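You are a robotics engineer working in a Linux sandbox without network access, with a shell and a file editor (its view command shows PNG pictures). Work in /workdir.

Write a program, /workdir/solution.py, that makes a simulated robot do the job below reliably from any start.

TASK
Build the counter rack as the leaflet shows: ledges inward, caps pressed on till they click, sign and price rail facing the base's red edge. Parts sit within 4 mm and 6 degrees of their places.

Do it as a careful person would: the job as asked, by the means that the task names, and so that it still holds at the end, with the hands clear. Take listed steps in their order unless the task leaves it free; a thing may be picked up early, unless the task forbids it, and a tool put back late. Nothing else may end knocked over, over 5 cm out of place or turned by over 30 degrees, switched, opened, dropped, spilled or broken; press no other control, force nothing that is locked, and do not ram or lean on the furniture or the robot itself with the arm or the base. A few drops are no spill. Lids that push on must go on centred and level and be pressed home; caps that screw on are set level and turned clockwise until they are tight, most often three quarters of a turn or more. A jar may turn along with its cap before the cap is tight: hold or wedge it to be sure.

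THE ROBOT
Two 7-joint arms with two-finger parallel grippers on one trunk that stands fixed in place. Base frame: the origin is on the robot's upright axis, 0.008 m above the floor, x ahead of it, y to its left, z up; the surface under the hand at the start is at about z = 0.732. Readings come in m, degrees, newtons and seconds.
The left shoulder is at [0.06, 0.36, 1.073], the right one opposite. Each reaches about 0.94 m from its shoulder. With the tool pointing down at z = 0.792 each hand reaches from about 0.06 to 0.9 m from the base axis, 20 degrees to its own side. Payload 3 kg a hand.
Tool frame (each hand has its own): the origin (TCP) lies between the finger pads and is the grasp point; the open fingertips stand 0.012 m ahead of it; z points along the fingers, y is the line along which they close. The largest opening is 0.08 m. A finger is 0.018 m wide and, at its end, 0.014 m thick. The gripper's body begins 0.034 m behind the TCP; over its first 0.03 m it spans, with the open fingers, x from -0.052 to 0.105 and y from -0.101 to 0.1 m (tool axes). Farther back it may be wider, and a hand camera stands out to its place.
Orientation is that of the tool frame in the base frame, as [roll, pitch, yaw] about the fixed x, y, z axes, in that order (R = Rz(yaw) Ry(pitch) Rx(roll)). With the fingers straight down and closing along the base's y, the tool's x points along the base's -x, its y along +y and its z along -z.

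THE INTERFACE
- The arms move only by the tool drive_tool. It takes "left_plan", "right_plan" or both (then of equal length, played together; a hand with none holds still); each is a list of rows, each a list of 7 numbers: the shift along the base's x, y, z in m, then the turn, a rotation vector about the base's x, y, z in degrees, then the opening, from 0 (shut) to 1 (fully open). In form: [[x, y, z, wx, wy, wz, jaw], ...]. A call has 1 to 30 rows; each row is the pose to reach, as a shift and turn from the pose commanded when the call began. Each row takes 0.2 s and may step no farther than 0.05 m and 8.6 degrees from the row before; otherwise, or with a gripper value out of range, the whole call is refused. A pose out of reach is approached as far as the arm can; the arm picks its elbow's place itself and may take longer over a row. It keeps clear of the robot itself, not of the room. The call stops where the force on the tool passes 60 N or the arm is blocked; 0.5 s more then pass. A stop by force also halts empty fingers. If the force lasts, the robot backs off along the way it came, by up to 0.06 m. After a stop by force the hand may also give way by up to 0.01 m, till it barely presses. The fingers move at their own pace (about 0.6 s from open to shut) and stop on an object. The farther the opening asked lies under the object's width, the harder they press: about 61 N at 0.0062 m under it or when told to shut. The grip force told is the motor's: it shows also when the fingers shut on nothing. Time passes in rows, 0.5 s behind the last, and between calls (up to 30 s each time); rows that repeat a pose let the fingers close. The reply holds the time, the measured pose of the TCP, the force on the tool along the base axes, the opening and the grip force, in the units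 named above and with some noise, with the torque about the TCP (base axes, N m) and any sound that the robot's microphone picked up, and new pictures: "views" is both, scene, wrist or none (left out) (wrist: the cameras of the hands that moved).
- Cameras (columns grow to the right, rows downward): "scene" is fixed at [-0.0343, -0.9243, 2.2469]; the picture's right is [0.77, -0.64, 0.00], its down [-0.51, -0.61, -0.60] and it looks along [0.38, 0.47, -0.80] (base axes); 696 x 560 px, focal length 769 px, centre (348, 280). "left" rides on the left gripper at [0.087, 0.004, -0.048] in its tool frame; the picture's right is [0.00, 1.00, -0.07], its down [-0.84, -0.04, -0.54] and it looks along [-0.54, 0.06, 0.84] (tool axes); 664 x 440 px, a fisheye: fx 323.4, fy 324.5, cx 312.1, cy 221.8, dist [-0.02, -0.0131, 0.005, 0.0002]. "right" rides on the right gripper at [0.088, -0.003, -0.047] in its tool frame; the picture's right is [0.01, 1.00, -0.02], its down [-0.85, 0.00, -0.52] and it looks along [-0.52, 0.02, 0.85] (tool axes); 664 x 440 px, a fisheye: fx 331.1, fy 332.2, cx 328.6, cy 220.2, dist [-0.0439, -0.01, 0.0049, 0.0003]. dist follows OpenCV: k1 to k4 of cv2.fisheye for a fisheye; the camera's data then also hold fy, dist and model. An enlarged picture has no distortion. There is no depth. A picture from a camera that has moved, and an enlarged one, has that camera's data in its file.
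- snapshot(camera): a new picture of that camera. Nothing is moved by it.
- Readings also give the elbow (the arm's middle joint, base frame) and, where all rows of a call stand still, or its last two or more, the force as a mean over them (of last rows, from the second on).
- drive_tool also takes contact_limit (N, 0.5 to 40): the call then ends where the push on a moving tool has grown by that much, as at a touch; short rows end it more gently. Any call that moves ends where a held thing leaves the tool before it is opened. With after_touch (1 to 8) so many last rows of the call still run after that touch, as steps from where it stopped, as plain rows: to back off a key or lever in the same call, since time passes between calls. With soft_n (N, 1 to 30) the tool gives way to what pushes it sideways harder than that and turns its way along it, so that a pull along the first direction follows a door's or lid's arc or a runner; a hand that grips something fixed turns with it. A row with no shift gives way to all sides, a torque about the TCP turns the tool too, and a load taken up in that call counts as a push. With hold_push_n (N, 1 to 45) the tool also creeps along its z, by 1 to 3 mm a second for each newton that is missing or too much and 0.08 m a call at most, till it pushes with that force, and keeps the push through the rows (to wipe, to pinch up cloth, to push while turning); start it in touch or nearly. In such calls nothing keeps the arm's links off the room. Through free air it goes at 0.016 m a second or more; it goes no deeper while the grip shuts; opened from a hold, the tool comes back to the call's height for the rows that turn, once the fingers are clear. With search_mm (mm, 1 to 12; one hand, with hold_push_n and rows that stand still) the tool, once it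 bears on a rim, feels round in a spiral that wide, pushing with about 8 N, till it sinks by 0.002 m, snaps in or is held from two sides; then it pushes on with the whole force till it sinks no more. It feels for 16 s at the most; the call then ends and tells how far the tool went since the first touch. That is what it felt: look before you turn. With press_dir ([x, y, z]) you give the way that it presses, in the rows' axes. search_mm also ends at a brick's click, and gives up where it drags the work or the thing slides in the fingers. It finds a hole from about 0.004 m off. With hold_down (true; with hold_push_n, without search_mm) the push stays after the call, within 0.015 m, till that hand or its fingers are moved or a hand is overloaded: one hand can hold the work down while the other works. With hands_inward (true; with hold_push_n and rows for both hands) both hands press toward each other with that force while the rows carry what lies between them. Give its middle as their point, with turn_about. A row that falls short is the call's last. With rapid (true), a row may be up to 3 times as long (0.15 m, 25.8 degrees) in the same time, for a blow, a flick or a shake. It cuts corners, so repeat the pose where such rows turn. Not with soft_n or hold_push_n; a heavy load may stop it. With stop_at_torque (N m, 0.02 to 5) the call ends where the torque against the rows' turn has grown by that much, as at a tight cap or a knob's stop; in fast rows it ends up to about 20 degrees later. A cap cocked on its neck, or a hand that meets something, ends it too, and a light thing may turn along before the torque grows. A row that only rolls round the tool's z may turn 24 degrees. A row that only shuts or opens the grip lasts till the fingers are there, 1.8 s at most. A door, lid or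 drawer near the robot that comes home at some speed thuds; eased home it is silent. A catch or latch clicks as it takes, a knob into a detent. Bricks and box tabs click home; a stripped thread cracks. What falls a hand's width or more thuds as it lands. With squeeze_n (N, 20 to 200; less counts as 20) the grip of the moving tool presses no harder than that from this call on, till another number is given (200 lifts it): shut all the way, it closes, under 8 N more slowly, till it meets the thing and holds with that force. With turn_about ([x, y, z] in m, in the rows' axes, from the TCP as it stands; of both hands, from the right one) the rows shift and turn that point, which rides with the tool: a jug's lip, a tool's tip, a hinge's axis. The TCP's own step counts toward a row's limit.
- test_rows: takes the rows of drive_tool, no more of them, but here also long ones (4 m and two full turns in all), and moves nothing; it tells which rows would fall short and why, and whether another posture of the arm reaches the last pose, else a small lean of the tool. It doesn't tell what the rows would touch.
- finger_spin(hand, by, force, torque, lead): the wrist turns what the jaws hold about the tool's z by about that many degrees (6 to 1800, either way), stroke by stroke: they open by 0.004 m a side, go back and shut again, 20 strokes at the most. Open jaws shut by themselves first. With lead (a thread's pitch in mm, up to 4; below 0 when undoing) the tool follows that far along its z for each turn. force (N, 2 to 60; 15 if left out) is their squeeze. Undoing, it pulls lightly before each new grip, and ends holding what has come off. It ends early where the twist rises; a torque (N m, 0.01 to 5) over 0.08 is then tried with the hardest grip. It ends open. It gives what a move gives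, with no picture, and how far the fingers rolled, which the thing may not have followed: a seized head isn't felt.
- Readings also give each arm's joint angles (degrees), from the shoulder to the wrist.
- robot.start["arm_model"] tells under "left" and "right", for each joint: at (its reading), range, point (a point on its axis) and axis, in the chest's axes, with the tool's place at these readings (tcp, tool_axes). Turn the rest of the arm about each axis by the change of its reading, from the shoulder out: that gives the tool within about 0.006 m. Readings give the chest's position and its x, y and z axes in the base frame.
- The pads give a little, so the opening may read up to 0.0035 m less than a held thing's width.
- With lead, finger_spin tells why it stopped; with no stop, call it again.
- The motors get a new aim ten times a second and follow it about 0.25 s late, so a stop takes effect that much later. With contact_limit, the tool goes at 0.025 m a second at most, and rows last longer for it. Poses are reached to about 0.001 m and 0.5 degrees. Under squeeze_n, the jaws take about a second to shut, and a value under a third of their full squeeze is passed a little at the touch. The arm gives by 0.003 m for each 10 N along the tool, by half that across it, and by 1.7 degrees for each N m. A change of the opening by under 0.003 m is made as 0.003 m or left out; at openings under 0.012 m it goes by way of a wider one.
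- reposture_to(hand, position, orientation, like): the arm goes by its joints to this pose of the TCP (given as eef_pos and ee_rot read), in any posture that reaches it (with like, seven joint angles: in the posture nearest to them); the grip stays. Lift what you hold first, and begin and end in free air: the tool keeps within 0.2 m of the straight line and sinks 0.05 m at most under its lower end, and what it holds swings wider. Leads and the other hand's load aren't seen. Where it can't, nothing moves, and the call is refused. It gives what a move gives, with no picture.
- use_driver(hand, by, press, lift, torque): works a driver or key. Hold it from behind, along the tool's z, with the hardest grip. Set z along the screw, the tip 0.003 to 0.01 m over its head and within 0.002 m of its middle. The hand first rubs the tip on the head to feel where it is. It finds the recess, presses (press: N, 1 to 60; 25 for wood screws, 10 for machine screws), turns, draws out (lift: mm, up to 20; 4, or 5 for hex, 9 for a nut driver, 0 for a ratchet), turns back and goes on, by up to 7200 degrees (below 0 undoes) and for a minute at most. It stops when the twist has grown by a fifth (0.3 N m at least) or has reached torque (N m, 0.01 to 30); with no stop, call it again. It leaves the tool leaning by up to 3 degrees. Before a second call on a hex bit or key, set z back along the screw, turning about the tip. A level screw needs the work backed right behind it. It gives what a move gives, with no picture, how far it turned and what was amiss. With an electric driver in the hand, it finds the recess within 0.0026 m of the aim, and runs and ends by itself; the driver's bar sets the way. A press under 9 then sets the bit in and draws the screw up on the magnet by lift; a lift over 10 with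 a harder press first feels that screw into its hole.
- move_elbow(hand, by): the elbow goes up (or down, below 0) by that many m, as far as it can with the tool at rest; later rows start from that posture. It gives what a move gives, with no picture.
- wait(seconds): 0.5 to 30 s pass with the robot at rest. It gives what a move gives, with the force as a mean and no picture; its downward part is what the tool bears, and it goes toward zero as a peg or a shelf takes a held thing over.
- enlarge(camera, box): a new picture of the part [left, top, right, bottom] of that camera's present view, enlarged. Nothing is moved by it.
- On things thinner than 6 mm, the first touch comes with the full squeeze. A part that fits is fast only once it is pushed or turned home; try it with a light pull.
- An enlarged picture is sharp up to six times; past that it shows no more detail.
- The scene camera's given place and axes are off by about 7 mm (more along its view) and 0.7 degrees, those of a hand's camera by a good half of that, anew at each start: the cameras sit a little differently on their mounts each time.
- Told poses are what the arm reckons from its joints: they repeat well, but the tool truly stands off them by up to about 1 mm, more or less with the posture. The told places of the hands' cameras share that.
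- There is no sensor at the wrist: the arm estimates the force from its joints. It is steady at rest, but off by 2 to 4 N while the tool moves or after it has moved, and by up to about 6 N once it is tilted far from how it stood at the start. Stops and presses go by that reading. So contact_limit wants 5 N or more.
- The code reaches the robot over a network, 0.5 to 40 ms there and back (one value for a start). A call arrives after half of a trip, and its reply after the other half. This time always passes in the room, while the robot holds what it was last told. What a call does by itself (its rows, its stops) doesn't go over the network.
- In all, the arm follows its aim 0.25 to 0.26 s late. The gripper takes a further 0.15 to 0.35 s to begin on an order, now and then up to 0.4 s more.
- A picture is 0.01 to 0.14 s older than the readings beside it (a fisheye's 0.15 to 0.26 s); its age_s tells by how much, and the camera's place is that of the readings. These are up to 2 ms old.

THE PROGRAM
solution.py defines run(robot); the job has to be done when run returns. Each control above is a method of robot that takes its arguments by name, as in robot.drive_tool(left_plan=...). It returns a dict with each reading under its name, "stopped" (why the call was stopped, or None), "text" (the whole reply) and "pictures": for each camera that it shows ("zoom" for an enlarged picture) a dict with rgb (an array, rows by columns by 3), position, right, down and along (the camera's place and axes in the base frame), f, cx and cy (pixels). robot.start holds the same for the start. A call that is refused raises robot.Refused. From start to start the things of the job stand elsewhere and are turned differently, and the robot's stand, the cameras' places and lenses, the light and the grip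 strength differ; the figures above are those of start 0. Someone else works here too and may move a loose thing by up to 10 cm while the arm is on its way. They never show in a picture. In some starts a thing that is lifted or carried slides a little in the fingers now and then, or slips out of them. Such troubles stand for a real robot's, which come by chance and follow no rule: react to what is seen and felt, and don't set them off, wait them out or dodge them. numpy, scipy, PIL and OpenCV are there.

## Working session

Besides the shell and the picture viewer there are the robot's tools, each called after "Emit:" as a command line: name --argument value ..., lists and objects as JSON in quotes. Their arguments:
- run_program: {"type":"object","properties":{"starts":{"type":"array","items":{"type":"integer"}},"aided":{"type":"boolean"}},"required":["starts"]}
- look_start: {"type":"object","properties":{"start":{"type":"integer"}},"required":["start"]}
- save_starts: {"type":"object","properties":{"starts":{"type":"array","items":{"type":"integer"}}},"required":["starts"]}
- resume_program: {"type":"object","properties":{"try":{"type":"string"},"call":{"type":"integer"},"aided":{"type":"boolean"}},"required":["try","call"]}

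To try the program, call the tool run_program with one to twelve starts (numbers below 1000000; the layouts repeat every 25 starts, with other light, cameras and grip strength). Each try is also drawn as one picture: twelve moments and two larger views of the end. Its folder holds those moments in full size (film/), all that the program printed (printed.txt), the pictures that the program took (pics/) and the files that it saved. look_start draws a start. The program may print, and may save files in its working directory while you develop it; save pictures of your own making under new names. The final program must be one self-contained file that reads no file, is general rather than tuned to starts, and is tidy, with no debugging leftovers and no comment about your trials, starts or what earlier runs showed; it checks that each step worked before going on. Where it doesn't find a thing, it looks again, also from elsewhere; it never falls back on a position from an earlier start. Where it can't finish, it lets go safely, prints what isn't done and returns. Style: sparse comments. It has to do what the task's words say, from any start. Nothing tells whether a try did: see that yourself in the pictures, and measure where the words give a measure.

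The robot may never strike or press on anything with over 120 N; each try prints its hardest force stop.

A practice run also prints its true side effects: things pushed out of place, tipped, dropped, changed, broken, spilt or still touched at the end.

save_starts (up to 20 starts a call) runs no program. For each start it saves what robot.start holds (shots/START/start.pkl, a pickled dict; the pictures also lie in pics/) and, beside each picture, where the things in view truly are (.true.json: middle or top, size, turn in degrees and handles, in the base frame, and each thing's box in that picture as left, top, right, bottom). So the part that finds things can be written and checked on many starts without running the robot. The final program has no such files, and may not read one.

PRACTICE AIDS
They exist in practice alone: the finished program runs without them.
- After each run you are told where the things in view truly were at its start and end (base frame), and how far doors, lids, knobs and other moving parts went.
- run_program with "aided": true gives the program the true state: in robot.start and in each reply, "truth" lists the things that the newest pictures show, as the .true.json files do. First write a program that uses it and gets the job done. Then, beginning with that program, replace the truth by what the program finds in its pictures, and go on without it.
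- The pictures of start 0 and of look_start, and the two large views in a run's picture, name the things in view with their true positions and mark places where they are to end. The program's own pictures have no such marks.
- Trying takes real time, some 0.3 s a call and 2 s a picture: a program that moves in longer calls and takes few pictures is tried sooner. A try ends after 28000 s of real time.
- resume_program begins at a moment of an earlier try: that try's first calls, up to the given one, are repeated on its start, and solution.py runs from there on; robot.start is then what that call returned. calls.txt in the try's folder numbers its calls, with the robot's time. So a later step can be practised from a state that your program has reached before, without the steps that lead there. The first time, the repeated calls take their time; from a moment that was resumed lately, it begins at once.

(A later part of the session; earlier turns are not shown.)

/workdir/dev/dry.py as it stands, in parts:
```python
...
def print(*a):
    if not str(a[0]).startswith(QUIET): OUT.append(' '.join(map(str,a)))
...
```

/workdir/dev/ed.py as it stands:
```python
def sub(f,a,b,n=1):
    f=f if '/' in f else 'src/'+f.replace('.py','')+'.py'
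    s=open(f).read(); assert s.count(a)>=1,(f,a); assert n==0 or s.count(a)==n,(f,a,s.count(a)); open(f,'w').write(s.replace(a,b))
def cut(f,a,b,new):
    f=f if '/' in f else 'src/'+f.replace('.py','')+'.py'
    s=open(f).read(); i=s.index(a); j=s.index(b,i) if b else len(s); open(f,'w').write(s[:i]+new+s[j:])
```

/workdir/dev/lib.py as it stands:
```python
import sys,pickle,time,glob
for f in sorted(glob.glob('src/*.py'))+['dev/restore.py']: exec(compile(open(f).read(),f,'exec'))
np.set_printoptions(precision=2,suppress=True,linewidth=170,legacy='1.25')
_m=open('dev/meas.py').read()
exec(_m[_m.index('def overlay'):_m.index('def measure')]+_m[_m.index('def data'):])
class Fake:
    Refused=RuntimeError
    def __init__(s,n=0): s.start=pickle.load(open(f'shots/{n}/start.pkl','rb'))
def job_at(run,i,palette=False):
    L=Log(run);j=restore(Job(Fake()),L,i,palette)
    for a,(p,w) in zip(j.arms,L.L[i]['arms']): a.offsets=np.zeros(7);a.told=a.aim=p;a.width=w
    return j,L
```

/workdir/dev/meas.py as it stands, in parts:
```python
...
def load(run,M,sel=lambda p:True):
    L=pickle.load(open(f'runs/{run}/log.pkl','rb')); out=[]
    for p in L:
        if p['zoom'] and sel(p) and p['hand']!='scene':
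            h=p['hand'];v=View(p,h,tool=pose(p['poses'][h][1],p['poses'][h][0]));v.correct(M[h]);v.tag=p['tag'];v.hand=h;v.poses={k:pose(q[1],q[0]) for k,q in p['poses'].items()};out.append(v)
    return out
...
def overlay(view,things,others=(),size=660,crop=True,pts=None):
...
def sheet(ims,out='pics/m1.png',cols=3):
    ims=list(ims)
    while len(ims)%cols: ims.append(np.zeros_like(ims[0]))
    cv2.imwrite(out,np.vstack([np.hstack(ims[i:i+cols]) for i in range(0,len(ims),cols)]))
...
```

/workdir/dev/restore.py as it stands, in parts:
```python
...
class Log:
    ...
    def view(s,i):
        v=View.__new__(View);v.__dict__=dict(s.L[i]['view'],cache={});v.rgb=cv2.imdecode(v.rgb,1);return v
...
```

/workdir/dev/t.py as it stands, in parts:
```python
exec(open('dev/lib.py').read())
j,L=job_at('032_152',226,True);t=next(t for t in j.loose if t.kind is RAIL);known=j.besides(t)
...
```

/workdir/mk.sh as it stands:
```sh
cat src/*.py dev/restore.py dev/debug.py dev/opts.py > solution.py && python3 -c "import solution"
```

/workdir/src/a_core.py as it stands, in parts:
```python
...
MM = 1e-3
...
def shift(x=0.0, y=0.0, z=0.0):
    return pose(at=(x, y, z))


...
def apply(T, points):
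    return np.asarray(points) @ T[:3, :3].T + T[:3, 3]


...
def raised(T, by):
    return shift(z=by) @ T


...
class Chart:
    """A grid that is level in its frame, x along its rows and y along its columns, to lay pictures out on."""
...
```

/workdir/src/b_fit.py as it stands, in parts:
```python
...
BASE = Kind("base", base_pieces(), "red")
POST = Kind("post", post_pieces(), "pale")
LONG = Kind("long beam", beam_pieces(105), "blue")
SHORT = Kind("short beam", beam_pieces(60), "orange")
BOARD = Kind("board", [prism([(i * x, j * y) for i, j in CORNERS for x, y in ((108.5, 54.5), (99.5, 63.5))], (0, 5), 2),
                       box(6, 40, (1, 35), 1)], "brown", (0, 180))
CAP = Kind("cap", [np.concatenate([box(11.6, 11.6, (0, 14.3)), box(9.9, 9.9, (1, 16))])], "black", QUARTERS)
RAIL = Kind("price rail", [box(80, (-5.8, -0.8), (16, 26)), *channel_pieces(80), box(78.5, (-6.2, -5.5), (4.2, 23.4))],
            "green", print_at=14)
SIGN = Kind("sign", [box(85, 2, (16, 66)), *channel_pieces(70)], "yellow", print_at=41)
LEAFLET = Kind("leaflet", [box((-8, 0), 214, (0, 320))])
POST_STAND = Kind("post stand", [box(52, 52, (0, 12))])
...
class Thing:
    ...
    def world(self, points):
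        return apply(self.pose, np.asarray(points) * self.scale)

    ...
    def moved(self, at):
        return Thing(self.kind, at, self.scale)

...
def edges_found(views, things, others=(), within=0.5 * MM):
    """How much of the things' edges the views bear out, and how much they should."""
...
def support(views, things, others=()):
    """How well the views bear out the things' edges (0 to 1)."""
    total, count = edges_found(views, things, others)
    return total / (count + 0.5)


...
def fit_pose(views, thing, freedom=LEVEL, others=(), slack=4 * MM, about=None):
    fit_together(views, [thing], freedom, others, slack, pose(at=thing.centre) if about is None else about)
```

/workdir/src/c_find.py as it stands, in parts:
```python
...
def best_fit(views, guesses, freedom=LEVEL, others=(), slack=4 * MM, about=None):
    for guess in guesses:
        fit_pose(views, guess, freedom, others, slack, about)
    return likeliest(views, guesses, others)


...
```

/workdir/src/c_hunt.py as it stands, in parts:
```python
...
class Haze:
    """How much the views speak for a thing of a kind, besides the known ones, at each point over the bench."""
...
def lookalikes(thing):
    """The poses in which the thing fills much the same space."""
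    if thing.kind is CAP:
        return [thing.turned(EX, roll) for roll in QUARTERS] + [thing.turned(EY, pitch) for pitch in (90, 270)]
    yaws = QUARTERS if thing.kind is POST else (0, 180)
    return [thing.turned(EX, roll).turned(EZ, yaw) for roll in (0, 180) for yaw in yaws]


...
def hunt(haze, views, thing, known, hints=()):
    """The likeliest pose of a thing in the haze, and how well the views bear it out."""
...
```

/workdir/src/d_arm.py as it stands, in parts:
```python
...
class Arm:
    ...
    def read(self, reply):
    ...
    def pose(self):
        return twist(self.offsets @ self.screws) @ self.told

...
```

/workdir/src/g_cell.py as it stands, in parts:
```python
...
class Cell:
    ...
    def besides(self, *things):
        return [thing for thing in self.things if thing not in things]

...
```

View /workdir/pics/m1.png

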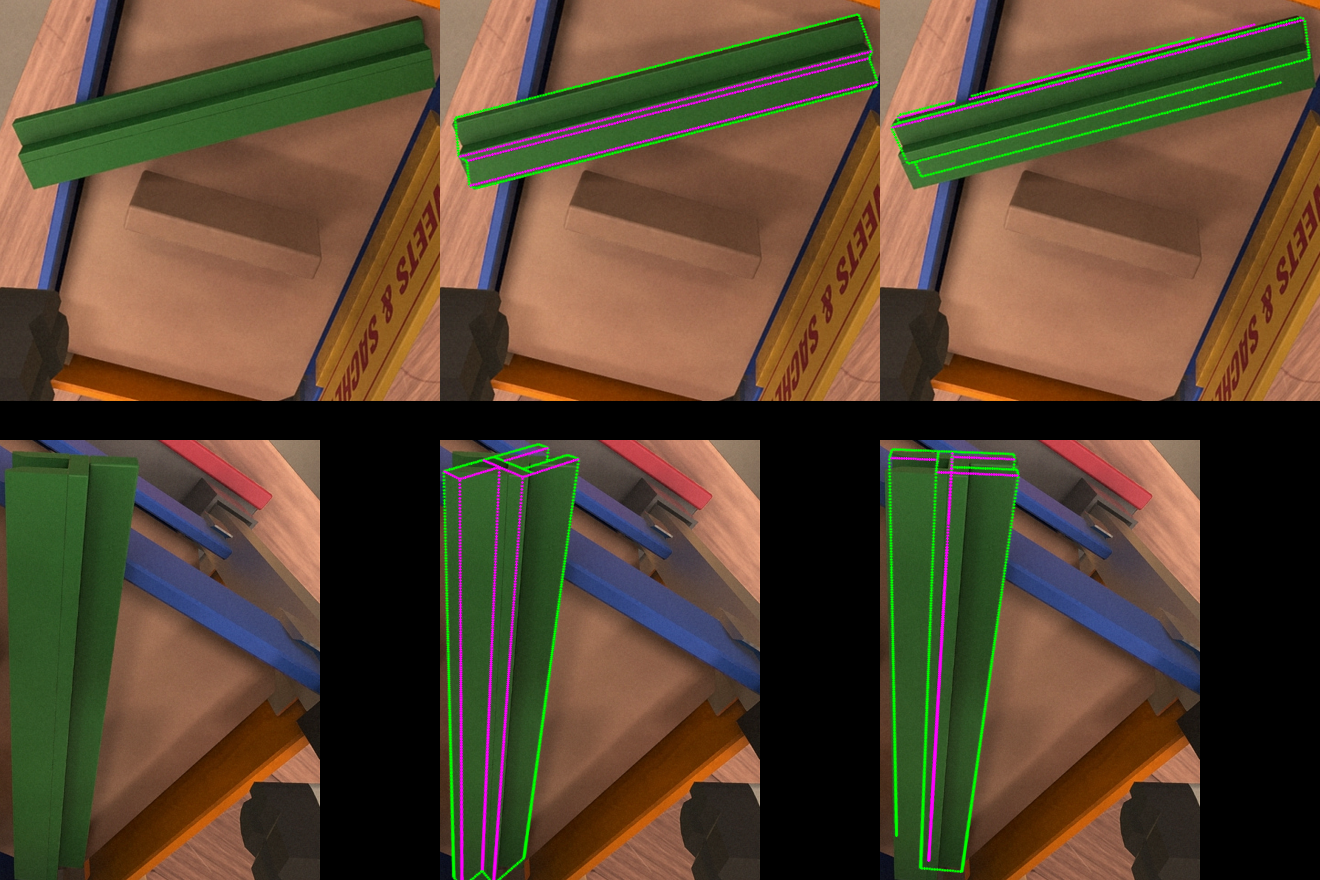

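```bash
cd /workdir && export OMP_NUM_THREADS=1 && cat > /tmp/t152.py <<'E'
exec(open('dev/lib.py').read())
j,L=job_at('032_152',226,False)
rail=[t for t in j.things if t.kind is RAIL][0];known=j.besides(rail)
V=[L.view(i) for i in (221,222,223,228)]
out=[]
for g in lookalikes(rail):
    G=[g.moved(g.pose@shift(0,y*MM,z*MM)) for y in range(-12,13,4) for z in range(-8,9,4)]
    w,b=best_fit(V,G,(5,5,5,3,3,3),known,3*MM);out.append(b)
    print(round(w,2),g.pose[2,:3],b.pose[2,:3],(b.centre-rail.centre)*1e3,edges_found(V,[b],known),[round(support([v],[b],known),2) for v in V])
sheet([overlay(V[i],[t],known,size=330,pts=rail.corners) for i in (0,1,3) for t in out],cols=4)
E
python3 /tmp/t152.py; sed -n '/^class Marks/,/^def support/p' src/b_fit.py
```

```text
0.72 [-0.13  0.99 -0.04] [-0.11  0.97 -0.24] [ 5.63 -6.27  4.29] (108.557631502584, 149.89277297376793) [0.67, 0.71, 0.75, 0.72]
0.68 [ 0.13 -0.99 -0.04] [ 0.11 -0.99  0.13] [ 0.79 -0.03  4.63] (101.46175555012195, 148.7072608494334) [0.64, 0.67, 0.63, 0.75]
0.59 [-0.13 -0.99  0.04] [-0.11 -0.97  0.21] [ 7.37 -6.12  2.73] (86.13623431911017, 145.1541170693897) [0.48, 0.58, 0.67, 0.58]
0.6 [0.13 0.99 0.04] [0.11 0.99 0.08] [ 7.49 -7.53 14.3 ] (67.25779031884741, 112.05320958039299) [0.54, 0.63, 0.51, 0.67]
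class Marks:
    """Points on those edges of a thing that a view should show."""

    def __init__(self, view, thing, others=(), spacing=7, narrowest=0):
        self.view, kind = view, thing.kind
        eye = thing.local(view.eye)
        a, b = kind.corners[kind.ends.T]
        facing = np.einsum("nkj,nj->nk", kind.sides, unit(eye - (a + b) / 2))
        reach = np.maximum(np.minimum(*(np.linalg.norm(k - eye, axis=1) for k in (a, b))), 0.05)
        pixels = np.linalg.norm(np.cross(b - a, unit(eye - (a + b) / 2)), axis=1) / reach * view.f[0]
        crease = (kind.widths * facing).min(1) / reach * view.f[0] > narrowest
        count = np.where(crease | (facing.prod(1) < 0), np.round(pixels / spacing), 0).astype(int)
        edge = np.repeat(np.arange(len(a)), count)
        part = (np.arange(len(edge)) - np.repeat(np.cumsum(count) - count, count) + 0.5) / count[edge]
        local = a[edge] + (b - a)[edge] * part[:, None]
        points = thing.world(local)
        keep = in_sight(view, points, [other for other in others if other is not thing])
        keep[keep] = ~thing.hides(view.eye, points[keep], -0.05 * MM)
        self.edge, self.part, self.local, points = edge[keep], part[keep], local[keep], points[keep]
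        self.uv = view.project(points)
        self.along = unit(view.project(thing.world(self.local + unit(b - a)[self.edge] * 1e-4)) - self.uv)
        self.across = self.along[:, ::-1] * (1, -1)
        self.depth = np.linalg.norm(points - view.eye, axis=1)
        self.step = ((facing.min(1) < 0) & ~kind.rooted)[self.edge]

    def search(self, reach):
        """Finds up to three likely places of each edge in the picture, with their worth."""
        steps = np.arange(-2 * reach - 2, 2 * reach + 3) / 2
        line = self.uv[:, None] + self.across[:, None] * steps[:, None]
        colours = sum(sample(toned(self.view), line + k * self.along[:, None]) / 400 for k in (-2.1, -0.7, 0.7, 2.1))
        slope = np.linalg.norm(colours[:, 2:] - colours[:, :-2], axis=2)
        before, here, after = slope[:, :-2], slope[:, 1:-1], slope[:, 2:]
        worth = np.where((here > before) & (here >= after), np.maximum(here - 1.5, 0) / (here + 8), 0)
        worth[~self.step] *= 0.5
        fine = (after - before) / np.maximum(2 * (2 * here - before - after), 1e-6)
        offsets = (np.arange(here.shape[1]) + np.clip(fine, -1, 1)) / 2 - reach
        best = np.argsort(-worth * (1 - 0.3 * np.abs(offsets) / reach), axis=1)[:, :3]
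        self.worth, self.offsets = (np.take_along_axis(k, best, axis=1) for k in (worth, offsets))
        return self

    def shifts(self, points):
        return ((self.view.project(points) - self.uv) * self.across).sum(1)


def toned(view):
    """The picture with even grain in darks and lights, in hundredths."""
    if "toned" not in view.cache:
        view.cache["toned"] = np.uint16(cv2.GaussianBlur(2200 * np.sqrt(view.rgb.astype(np.float32) + 10), (0, 0), 0.7))
    return view.cache["toned"]


def settle(marks, shifts, x, spread, widths):
    """Robust Gauss-Newton steps toward the found edges; widths are in pixels, from coarse to fine."""
    worth, offsets = (np.concatenate([getattr(m, k) for m in marks]) for k in ("worth", "offsets"))
    start, base = x.copy(), shifts(x)
    slopes = np.stack([(shifts(x + 1e-5 * d) - base) / 1e-5 for d in np.eye(len(x))], axis=1)
    for width in widths:
        miss = offsets - (base + slopes @ (x - start))[:, None]
        pull = worth ** 2 * np.exp(-0.5 * (miss / width[:, None]) ** 2)
        weight = pull / (pull.sum(1, keepdims=True) + 0.004) * worth / (2.5 * width[:, None]) ** 2
        stiffness = slopes.T @ (slopes * weight.sum(1, keepdims=True)) + np.diag(spread ** -2.0)
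        x = x + np.linalg.solve(stiffness, slopes.T @ (weight * miss).sum(1) - x / spread ** 2)
    return x


def fit(views, things, arrange, spread, others=(), slack=4 * MM):
    """Tunes the numbers that `arrange` turns into the things' poses, until their edges match the views."""
    spread = np.array(spread, float)
    x = np.zeros(len(spread))
    scene = list(dict.fromkeys([*things, *others]))
    for stage in [slack * 0.5 ** k for k in range(6) if slack * 0.5 ** k > 1.2 * MM] + [0.8 * MM, 0.4 * MM]:
        arrange(x)
        pairs = [(t, Marks(v, t, scene, narrowest=4 * (stage < MM))) for v in views for t in things]
        pairs = [(t, m) for t, m in pairs if len(m.uv)]
        if not pairs:
            break
        sizes = [np.maximum(stage * m.view.f[0] / m.depth, 1.6) for _, m in pairs]
        marks = [m.search(int(min(np.median(size) + 2, 60))) for (_, m), size in zip(pairs, sizes)]

        def shifts(x):
            arrange(x)
            return np.concatenate([m.shifts(t.world(m.local)) for t, m in pairs])

        x = settle(marks, shifts, x, spread, [np.concatenate(sizes) * k for k in np.geomspace(0.7, 0.25, 8)])
    arrange(x)


def edges_found(views, things, others=(), within=0.5 * MM):
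    """How much of the things' edges the views bear out, and how much they should."""
    total = count = 0
    for view, thing in itertools.product(views, things):
        m = Marks(view, thing, others)
        if m.step.any():
            size = np.maximum(within * view.f[0] / m.depth, 1.0)
            m.search(int(np.median(size) + 2))
            found = (np.minimum(m.worth / 0.25, 1) * np.exp(-0.5 * (m.offsets / size[:, None]) ** 4)).max(1)
            weight = m.step / np.bincount(m.edge)[m.edge] ** 0.6
            total, count = total + found @ weight, count + weight.sum()
    return total, count


def support(views, things, others=()):
```

View /workdir/pics/m1.png

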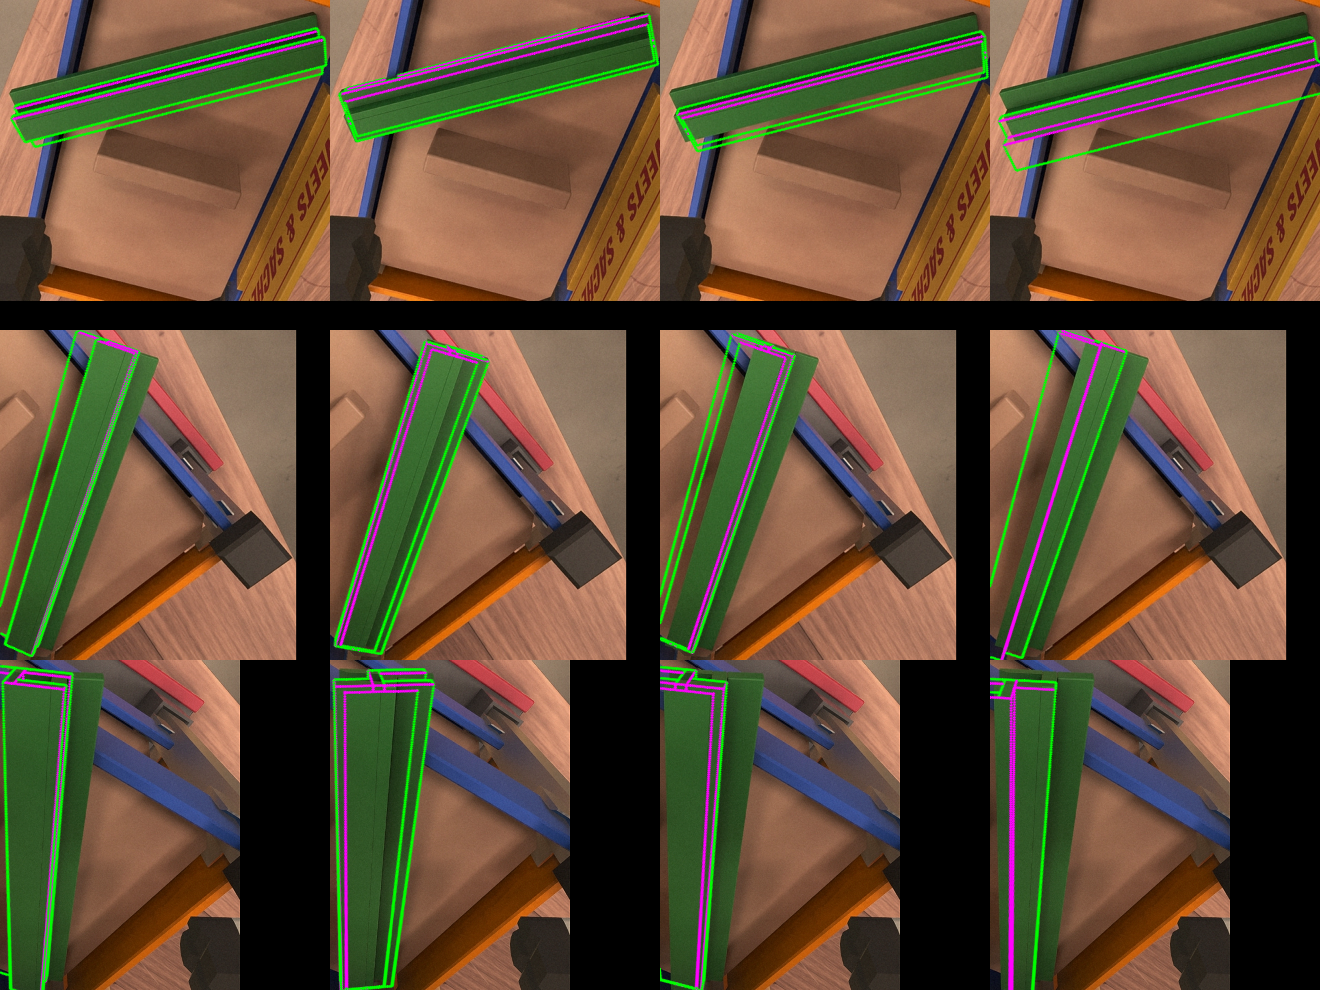

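```bash
cd /workdir && export OMP_NUM_THREADS=1 && cat > /tmp/t152.py <<'E'
exec(open('dev/lib.py').read())
j,L=job_at('032_152',226,False)
rail=[t for t in j.things if t.kind is RAIL][0];known=j.besides(rail)
V=[L.view(i) for i in (221,222,223,228)]
for c,tr in pickle.load(open('runs/032_start152/log.pkl','rb'))['truth']:
    if 1095<c<1135:
        for t in tr:
            if 'rail' in str(t): print(c,str(t)[:250])
print(rail.centre,rail.middle)
g=lookalikes(rail)[3]
out=[g.moved(g.pose),g.moved(g.pose),g.moved(raised(g.pose,.004))]
for b in out[1:]:
    fit_pose(V,b,(3,3,3,3,3,3),known,2*MM)
    print(b.pose[2,:3],(b.centre-rail.centre)*1e3,edges_found(V,[b],known),[round(support([v],[b],known),2) for v in V])
sheet([overlay(V[i],[t],known,size=330,pts=rail.corners) for t in out for i in (0,1,2,3) ],cols=4)
E
python3 /tmp/t152.py
```

```text
1096 {'name': 'green price rail', 'centre': [0.623, 0.04, 0.903], 'size': [0.154, 0.011, 0.025], 'yaw': -135.0, 'tilt': 86, 'foot_top_z': [0.888, 0.918]}
1097 {'name': 'green price rail', 'centre': [0.623, 0.04, 0.903], 'size': [0.154, 0.011, 0.025], 'yaw': -135.0, 'tilt': 86, 'foot_top_z': [0.888, 0.918]}
1098 {'name': 'green price rail', 'centre': [0.623, 0.04, 0.903], 'size': [0.154, 0.011, 0.025], 'yaw': -135.0, 'tilt': 86, 'foot_top_z': [0.888, 0.918]}
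1099 {'name': 'green price rail', 'centre': [0.623, 0.04, 0.903], 'size': [0.154, 0.011, 0.025], 'yaw': -135.0, 'tilt': 86, 'foot_top_z': [0.888, 0.918]}
1100 {'name': 'green price rail', 'centre': [0.623, 0.04, 0.903], 'size': [0.154, 0.011, 0.025], 'yaw': -135.0, 'tilt': 86, 'foot_top_z': [0.888, 0.918]}
1101 {'name': 'green price rail', 'centre': [0.623, 0.04, 0.903], 'size': [0.154, 0.011, 0.025], 'yaw': -135.0, 'tilt': 86, 'foot_top_z': [0.888, 0.918]}
1102 {'name': 'green price rail', 'centre': [0.623, 0.04, 0.903], 'size': [0.154, 0.011, 0.025], 'yaw': -135.0, 'tilt': 86, 'foot_top_z': [0.888, 0.918]}
1103 {'name': 'green price rail', 'centre': [0.623, 0.04, 0.903], 'size': [0.154, 0.011, 0.025], 'yaw': -135.0, 'tilt': 86, 'foot_top_z': [0.888, 0.918]}
1104 {'name': 'green price rail', 'centre': [0.623, 0.04, 0.903], 'size': [0.154, 0.011, 0.025], 'yaw': -135.0, 'tilt': 86, 'foot_top_z': [0.888, 0.918]}
1105 {'name': 'green price rail', 'centre': [0.623, 0.04, 0.903], 'size': [0.154, 0.011, 0.025], 'yaw': -135.0, 'tilt': 86, 'foot_top_z': [0.888, 0.918]}
1106 {'name': 'green price rail', 'centre': [0.623, 0.04, 0.903], 'size': [0.154, 0.011, 0.025], 'yaw': -135.0, 'tilt': 86, 'foot_top_z': [0.888, 0.918]}
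1107 {'name': 'green price rail', 'centre': [0.623, 0.04, 0.903], 'size': [0.154, 0.011, 0.025], 'yaw': -135.0, 'tilt': 86, 'foot_top_z': [0.888, 0.918]}
1108 {'name': 'green price rail', 'centre': [0.623, 0.04, 0.903], 'size': [0.154, 0.011, 0.025], 'yaw': -135.0, 'tilt': 86, 'foot_top_z': [0.888, 0.918]}
1109 {'name': 'green price rail', 'centre': [0.623, 0.04, 0.903], 'size': [0.154, 0.011, 0.025], 'yaw': -135.0, 'tilt': 86, 'foot_top_z': [0.888, 0.918]}
1110 {'name': 'green price rail', 'centre': [0.623, 0.04, 0.903], 'size': [0.154, 0.011, 0.025], 'yaw': -135.0, 'tilt': 86, 'foot_top_z': [0.888, 0.918]}
1111 {'name': 'green price rail', 'centre': [0.623, 0.04, 0.903], 'size': [0.154, 0.011, 0.025], 'yaw': -135.0, 'tilt': 86, 'foot_top_z': [0.888, 0.918]}
1112 {'name': 'green price rail', 'centre': [0.623, 0.04, 0.903], 'size': [0.154, 0.011, 0.025], 'yaw': -135.0, 'tilt': 86, 'foot_top_z': [0.888, 0.918]}
1113 {'name': 'green price rail', 'centre': [0.623, 0.04, 0.903], 'size': [0.154, 0.011, 0.025], 'yaw': -135.0, 'tilt': 86, 'foot_top_z': [0.888, 0.918]}
1114 {'name': 'green price rail', 'centre': [0.623, 0.04, 0.903], 'size': [0.154, 0.011, 0.025], 'yaw': -135.0, 'tilt': 86, 'foot_top_z': [0.888, 0.918]}
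1115 {'name': 'green price rail', 'centre': [0.623, 0.04, 0.903], 'size': [0.154, 0.011, 0.025], 'yaw': -135.0, 'tilt': 86, 'foot_top_z': [0.888, 0.918]}
1116 {'name': 'green price rail', 'centre': [0.623, 0.04, 0.903], 'size': [0.154, 0.011, 0.025], 'yaw': -135.0, 'tilt': 86, 'foot_top_z': [0.888, 0.918]}
1117 {'name': 'green price rail', 'centre': [0.623, 0.04, 0.903], 'size': [0.154, 0.011, 0.025], 'yaw': -135.0, 'tilt': 86, 'foot_top_z': [0.888, 0.918]}
1118 {'name': 'green price rail', 'centre': [0.623, 0.04, 0.903], 'size': [0.154, 0.011, 0.025], 'yaw': -135.0, 'tilt': 86, 'foot_top_z': [0.888, 0.918]}
1119 {'name': 'green price rail', 'centre': [0.623, 0.04, 0.903], 'size': [0.154, 0.011, 0.025], 'yaw': -135.0, 'tilt': 86, 'foot_top_z': [0.888, 0.918]}
1120 {'name': 'green price rail', 'centre': [0.623, 0.04, 0.903], 'size': [0.154, 0.011, 0.025], 'yaw': -135.0, 'tilt': 86, 'foot_top_z': [0.888, 0.918]}
1121 {'name': 'green price rail', 'centre': [0.623, 0.04, 0.903], 'size': [0.154, 0.011, 0.025], 'yaw': -135.0, 'tilt': 86, 'foot_top_z': [0.888, 0.918]}
1122 {'name': 'green price rail', 'centre': [0.623, 0.04, 0.903], 'size': [0.154, 0.011, 0.025], 'yaw': -135.0, 'tilt': 86, 'foot_top_z': [0.888, 0.918]}
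1123 {'name': 'green price rail', 'centre': [0.623, 0.04, 0.903], 'size': [0.154, 0.011, 0.025], 'yaw': -135.0, 'tilt': 86, 'foot_top_z': [0.888, 0.918]}
1124 {'name': 'green price rail', 'centre': [0.623, 0.04, 0.903], 'size': [0.154, 0.011, 0.025], 'yaw': -135.0, 'tilt': 86, 'foot_top_z': [0.888, 0.918]}
1125 {'name': 'green price rail', 'centre': [0.623, 0.04, 0.903], 'size': [0.154, 0.011, 0.025], 'yaw': -135.0, 'tilt': 86, 'foot_top_z': [0.888, 0.918]}
1126 {'name': 'green price rail', 'centre': [0.623, 0.04, 0.903], 'size': [0.154, 0.011, 0.025], 'yaw': -135.0, 'tilt': 86, 'foot_top_z': [0.888, 0.918]}
1127 {'name': 'green price rail', 'centre': [0.623, 0.04, 0.903], 'size': [0.154, 0.011, 0.025], 'yaw': -135.0, 'tilt': 86, 'foot_top_z': [0.888, 0.918]}
1128 {'name': 'green price rail', 'centre': [0.623, 0.04, 0.903], 'size': [0.154, 0.011, 0.025], 'yaw': -135.0, 'tilt': 86, 'foot_top_z': [0.888, 0.918]}
1129 {'name': 'green price rail', 'centre': [0.623, 0.04, 0.903], 'size': [0.154, 0.011, 0.025], 'yaw': -135.0, 'tilt': 86, 'foot_top_z': [0.888, 0.918]}
1130 {'name': 'green price rail', 'centre': [0.623, 0.04, 0.903], 'size': [0.154, 0.011, 0.025], 'yaw': -135.0, 'tilt': 86, 'foot_top_z': [0.888, 0.918]}
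1131 {'name': 'green price rail', 'centre': [0.623, 0.04, 0.903], 'size': [0.154, 0.011, 0.025], 'yaw': -135.0, 'tilt': 86, 'foot_top_z': [0.888, 0.918]}
1132 {'name': 'green price rail', 'centre': [0.623, 0.04, 0.903], 'size': [0.154, 0.011, 0.025], 'yaw': -135.0, 'tilt': 86, 'foot_top_z': [0.888, 0.918]}
1133 {'name': 'green price rail', 'centre': [0.623, 0.04, 0.903], 'size': [0.154, 0.011, 0.025], 'yaw': -135.0, 'tilt': 86, 'foot_top_z': [0.888, 0.918]}
1134 {'name': 'green price rail', 'centre': [0.623, 0.04, 0.903], 'size': [0.154, 0.011, 0.025], 'yaw': -135.0, 'tilt': 86, 'foot_top_z': [0.888, 0.918]}
[0.62 0.04 0.9 ] [0.63 0.03 0.9 ]
[0.11 0.99 0.1 ] [ 10.71 -11.02   2.77] (46.886764133781504, 110.46778521742483) [0.39, 0.38, 0.5, 0.39]
[0.11 0.96 0.24] [10.41 -9.9   3.05] (54.68250457342108, 110.02868618061066) [0.43, 0.47, 0.44, 0.59]
```

View /workdir/pics/m1.png

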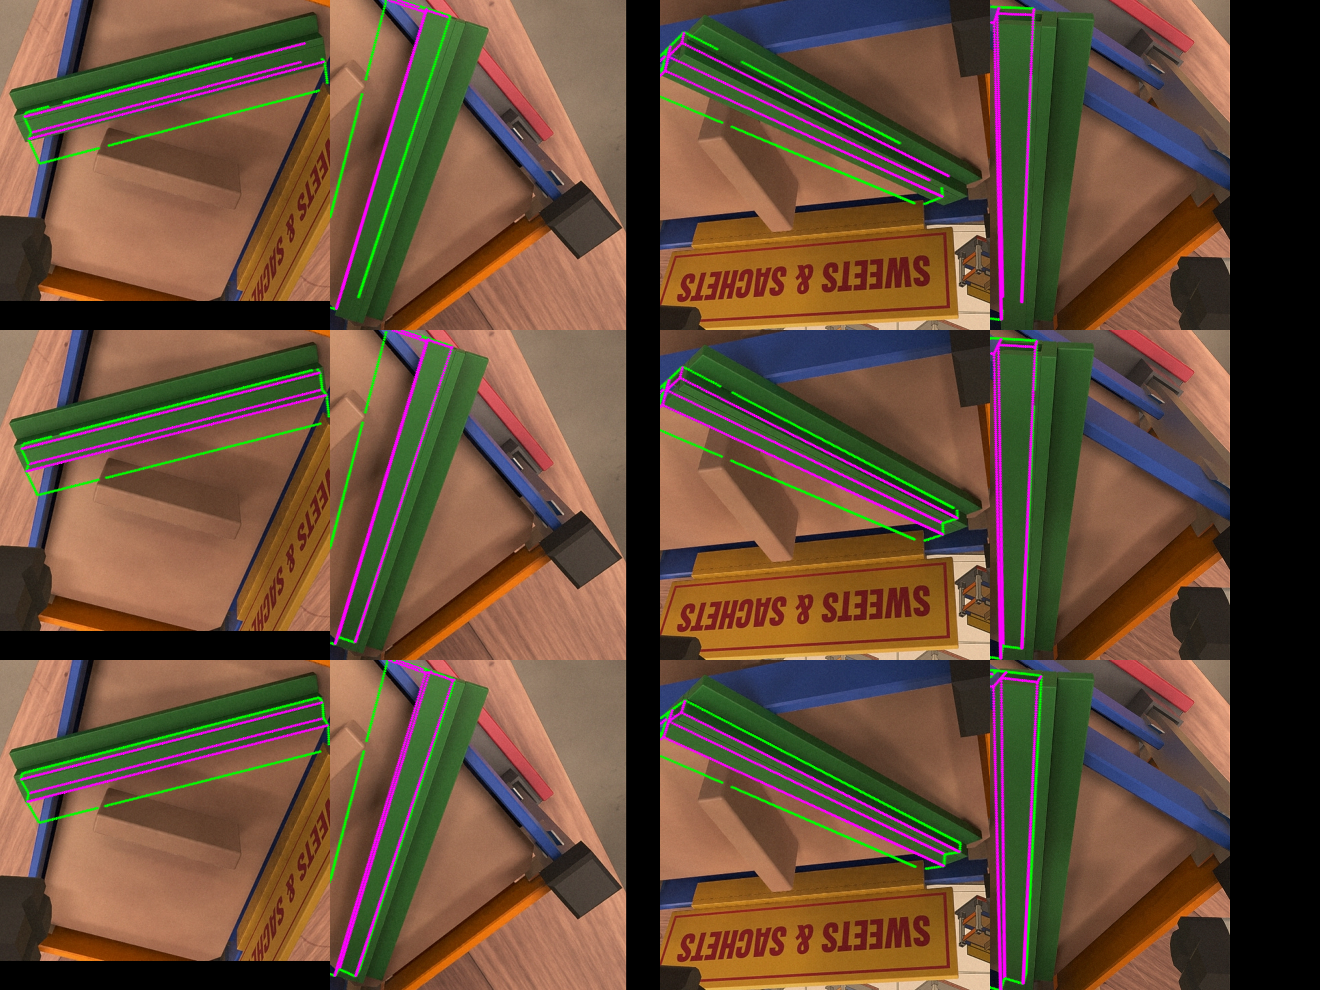

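```bash
cd /workdir && export OMP_NUM_THREADS=1 && grep -n "def middle" -B1 -A14 src/b_fit.py; grep -n "\.middle" src/*.py | cut -c1-170
```

```text
202-    @property
203:    def middle(self):
204-        return self.world(self.kind.pieces[0].mean(0))
205-
206-    @property
207-    def radius(self):
208-        return self.kind.radius * self.scale
209-
210-    @property
211-    def corners(self):
212-        return self.world(self.kind.corners)
213-
214-
215-# ---------------------------------------------------------------- fitting shapes to pictures
216-
217-def in_sight(view, points, others=(), grow=0.3 * MM):
src/c_find.py:83:    front, faces = unit(thing.middle - view.eye) @ thing.pose[:3, 1], thing.kind.pieces[0][:, 1]
src/c_hunt.py:116:        T = upright(*thing.middle[:2], level, yaw + np.degrees(np.arctan2(heading[1], heading[0])))
```

```bash
cd /workdir && export OMP_NUM_THREADS=1 && grep -n "def turned" -A5 src/b_fit.py; grep -n "def resting_poses" -A22 src/b_fit.py; sed -n 76,100p src/c_find.py
```

```text
184:    def turned(self, axis, degrees):
185-        """The thing turned about one of its own axes through the middle of its first piece."""
186-        middle = pose(at=self.kind.pieces[0].mean(0) * self.scale)
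187-        return self.moved(self.pose @ middle @ turn(axis, degrees) @ inv(middle))
188-
189-    def frame(self, x=0.0, y=0.0, z=0.0, yaw=0.0):
78:    def resting_poses(self):
79-        """The ways it can lie on a level top, its first piece centred on the origin and drawn out along x."""
80-        planes = np.unique(ConvexHull(self.corners).equations.round(6) + 0.0, axis=0)
81-        normals, depths = planes[:, :3], -planes[:, :3] @ self.centre - planes[:, 3]
82-        length, poses = self.length, []
83-        for k in np.argsort(normals[:, 2]):
84-            y = unit(np.cross(-normals[k], length if abs(normals[k] @ length) < 0.7 else np.roll(length, 1)))
85-            T = pose(np.array([np.cross(y, -normals[k]), y, -normals[k]]))
86-            tipped = normals[k] + 0.14 * np.vstack([T[:2, :3], -T[:2, :3]])
87-            if not poses or np.all(np.argmax(tipped @ normals.T / depths, axis=1) == k):
88-                main = apply(T, self.pieces[0])
89-                poses.append(shift(*-(main.min(0) + main.max(0))[:2] / 2, -apply(T, self.corners)[:, 2].min()) @ T)
90-        return poses
91-
92-    def hides(self, eye, points, grow=0.0):
93-        """Which of the points the shape hides from the eye."""
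94-        d = (points - eye).astype(np.float32)
95-        result = np.zeros(len(d), bool)
96-        d[d == 0] = 1e-9
97-        a, b = (self.low - abs(grow) - eye) / d, (self.high + abs(grow) - eye) / d
98-        near = np.minimum(a, b).max(1) < np.maximum(a, b).min(1)
99-        if near.any():
100-            slope = d[near] @ self.planes[:, :3].T
        T = upright(*chart.place(cells[k, ::-1]), 0, best[k])
        found.append((score[k], T))
        score[np.all(np.abs((cells - cells[k]) * chart.step @ T[:2, :2]) < half + 6 * MM, axis=1)] = 0
    return found


def print_vote(view, thing, others):
    front, faces = unit(thing.middle - view.eye) @ thing.pose[:3, 1], thing.kind.pieces[0][:, 1]
    y = faces.min() if front > 0 else faces.max()
    line = thing.world([(x, y, thing.kind.print_at * MM) for x in np.linspace(-0.06, 0.06, 80)])
    seen = in_sight(view, line, others)
    if seen.sum() <= 40 or abs(front) < 0.25:
        return 0.0
    shade = np.log(sample(view.rgb, view.project(line[seen]))[:, 1] + 12.0)
    return front * (2 * ramp(np.percentile(np.abs(shade[2:] - shade[:-2]), 70), 0.04, 0.11) - 1)


def hollow_vote(view, cap, others):
    inward = unit(cap.centre - view.eye) @ cap.pose[:3, 2]
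    end = cap.world([np.array([x, y, 16 * (inward < 0)]) * MM for x, y in itertools.product(range(-7, 8), repeat=2)])
    if abs(inward) < 0.3 or not in_sight(view, end, others).all():
        return 0.0
    dark, light = np.percentile(sample(toned(view), view.project(end)).mean(1), (5, 95))
    return inward * (2 * ramp(light / dark, 1.08, 1.26) - 1)
```

```bash
cd /workdir && export OMP_NUM_THREADS=1 && sed -n 12,40p src/b_fit.py; python3 -c "
from solution import *
for k in (BASE,POST,LONG,SHORT,BOARD,CAP,RAIL,SIGN): p=k.pieces[0];print(k.name,p.mean(0)*1e3,(p.min(0)+p.max(0))*500,k.centre*1e3,(k.low+k.high)*500)"
```

```text
    return np.concatenate([corners - signs * bevel * (1 - axis) for axis in np.eye(3)])


def prism(outline, span, axis):
    """Corners of an outline drawn out along an axis."""
    return np.concatenate([np.insert(np.array(outline, float), axis, k, axis=1) for k in span])


def drum(radius, span, axis):
    return prism([radius * turn(EZ, angle)[:2, 0] for angle in range(15, 360, 30)], span, axis)


def skin(corners):
    """Points spread over a convex piece's surface."""
    spacing = np.clip(np.median(np.ptp(corners, axis=0)) / 12, 3.5 * MM, 10 * MM)
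    points = []
    for triangle in corners[ConvexHull(corners).simplices]:
        n = int(min(np.linalg.norm(np.ptp(triangle, axis=0)) / spacing * 2, 150)) + 1
        i, j = np.triu_indices(n + 1)
        points.append(np.stack([i, j - i, n - j], axis=1) @ triangle / n)
    points = np.concatenate(points)
    middle, size = corners.mean(0), np.ptp(corners, axis=0)
    points = points[np.argsort(-(((points - middle) / size) ** 4).sum(1))]
    return points[np.unique(np.floor((points - middle) / spacing), axis=0, return_index=True)[1]]


class Kind:
    """Convex pieces, given in mm. The first piece has the tint and is the one searched for."""

[0/0] base [-91.25   0.     7.15] [-91.25   0.     7.15] [-4.73  0.    7.47] [-0.5  0.  21. ]
[0/0] post [-0.    0.   86.82] [ 0.   0.  86.9] [ 0.48  0.48 87.61] [ 5.   5.  86.9]
[0/0] long beam [-0.  0. 12.] [ 0.  0. 12.] [-0.    1.45  9.95] [ 0.   5.5 12. ]
[0/0] short beam [-0.  0. 12.] [ 0.  0. 12.] [-0.    1.29 10.18] [ 0.   5.5 12. ]
[0/0] board [-0.   0.   2.5] [0.  0.  2.5] [-0.    0.    5.46] [ 0.   0.  17.5]
[0/0] cap [-0.    0.    7.83] [0. 0. 8.] [-0.    0.    7.83] [0. 0. 8.]
[0/0] price rail [ 0.  -3.3 21. ] [ 0.  -3.3 21. ] [ 0.   -1.38 12.75] [ 0.  -0.2 13. ]
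[0/0] sign [ 0.  0. 41.] [ 0.  0. 41.] [ 0.    0.   30.84] [ 0.  0. 33.]
```

```bash
cd /workdir && export OMP_NUM_THREADS=1 && sed -n 41,56p src/b_fit.py && python3 - <<'E'
exec(open('dev/ed.py').read())
sub('b_fit','''        """The thing turned about one of its own axes through the middle of its first piece."""
        middle = pose(at=self.kind.pieces[0].mean(0) * self.scale)''','''        """The thing turned about one of its own axes through its middle."""
        middle = pose(at=self.kind.middle * self.scale)''')
sub('b_fit','return self.world(self.kind.pieces[0].mean(0))','return self.world(self.kind.middle)')
sub('b_fit','''                main = apply(T, self.pieces[0])
                poses.append(shift(*-(main.min(0) + main.max(0))[:2] / 2, -apply(T, self.corners)[:, 2].min()) @ T)''','''                poses.append(shift(*-apply(T, self.middle)[:2], -apply(T, self.corners)[:, 2].min()) @ T)''')
sub('b_fit','its first piece centred on the origin and drawn out along x','its middle over the origin and its length along x')
sub('b_fit','''            "green", print_at=14)
''','''            "green", print_at=14)
RAIL.middle = RAIL.centre
''')
E
```

```text
    def __init__(self, name, pieces, tint=None, turns=(0,), print_at=None):
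        self.name, self.pieces, self.tint, self.print_at = name, [piece * MM for piece in pieces], tint, print_at
        self.symmetries = [turn(EZ, angle) for angle in turns]
        self.corners = np.concatenate(self.pieces)
        ends, sides, widths, planes, masses, offset = [], [], [], [], [], 0
        for piece in self.pieces:
            hull = ConvexHull(piece)
            planes.append(np.unique(hull.equations.round(7) + 0.0, axis=0))
            masses.append(hull.volume)
            for a, neighbours in enumerate(hull.neighbors):
                for k, b in enumerate(neighbours):
                    normals = hull.equations[[a, b], :3]
                    if a < b and normals[0] @ normals[1] < 0.999:
                        pair = np.delete(hull.simplices[a], k)
                        rest = piece - piece[pair[0]]
                        away = np.linalg.norm(np.cross(rest, unit(rest[pair[1]])), axis=1)
```

```bash
cd /workdir && export OMP_NUM_THREADS=1 && python3 - <<'E'
exec(open('dev/ed.py').read())
sub('b_fit','        self.corners = np.concatenate(self.pieces)\n','        self.corners, self.middle = np.concatenate(self.pieces), self.pieces[0].mean(0)\n')
E
sh mk.sh; cat > /tmp/t152.py <<'E'
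exec(open('dev/lib.py').read())
j,L=job_at('032_152',226,True)
rail=[t for t in j.things if t.kind is RAIL][0];known=j.besides(rail)
V=[L.view(i) for i in range(217,224)]
pts=rail.corners
for VV in (V[:4],V[4:]+V[:3]):
  haze=Haze(j.palette,Chart(pts.min(0)-.07,pts.max(0)+.07,2*MM),VV,RAIL,known)
  w,b=hunt(haze,VV,rail,known,[]);print(w,b.pose[2])
  print([round(support([L.view(i)],[b],known),2) for i in range(217,229)])
E
python3 /tmp/t152.py
```

```text
   hunt price rail 0.73 0.36 [0.64 0.05 0.9 ] 90 low 149.4
0.7331937982924752 [0.11 0.99 0.01 0.9 ]
[0.72, 0.71, 0.59, 0.82, 0.51, 0.63, 0.51, 0.7, 0.59, 0.49, 0.46, 0.73]
   hunt price rail 0.95 0.57 [0.62 0.04 0.9 ] 87 low 151.4
0.9510142867253726 [0.11 0.99 0.05 0.9 ]
[0.88, 0.73, 0.93, 0.89, 0.96, 0.98, 0.92, 0.78, 0.9, 0.76, 0.72, 0.92]
```

```bash
cd /workdir && export OMP_NUM_THREADS=1 && echo "DROPS={'post':.15,'long beam':.1,'short beam':.1,'board':.15,'cap':.12,'sign':.45,'price rail':.5}" > dev/opts.py && sh mk.sh; df -h /workdir | tail -1
```

```text
/dev/vda        252G   14G   68G  17% /
```

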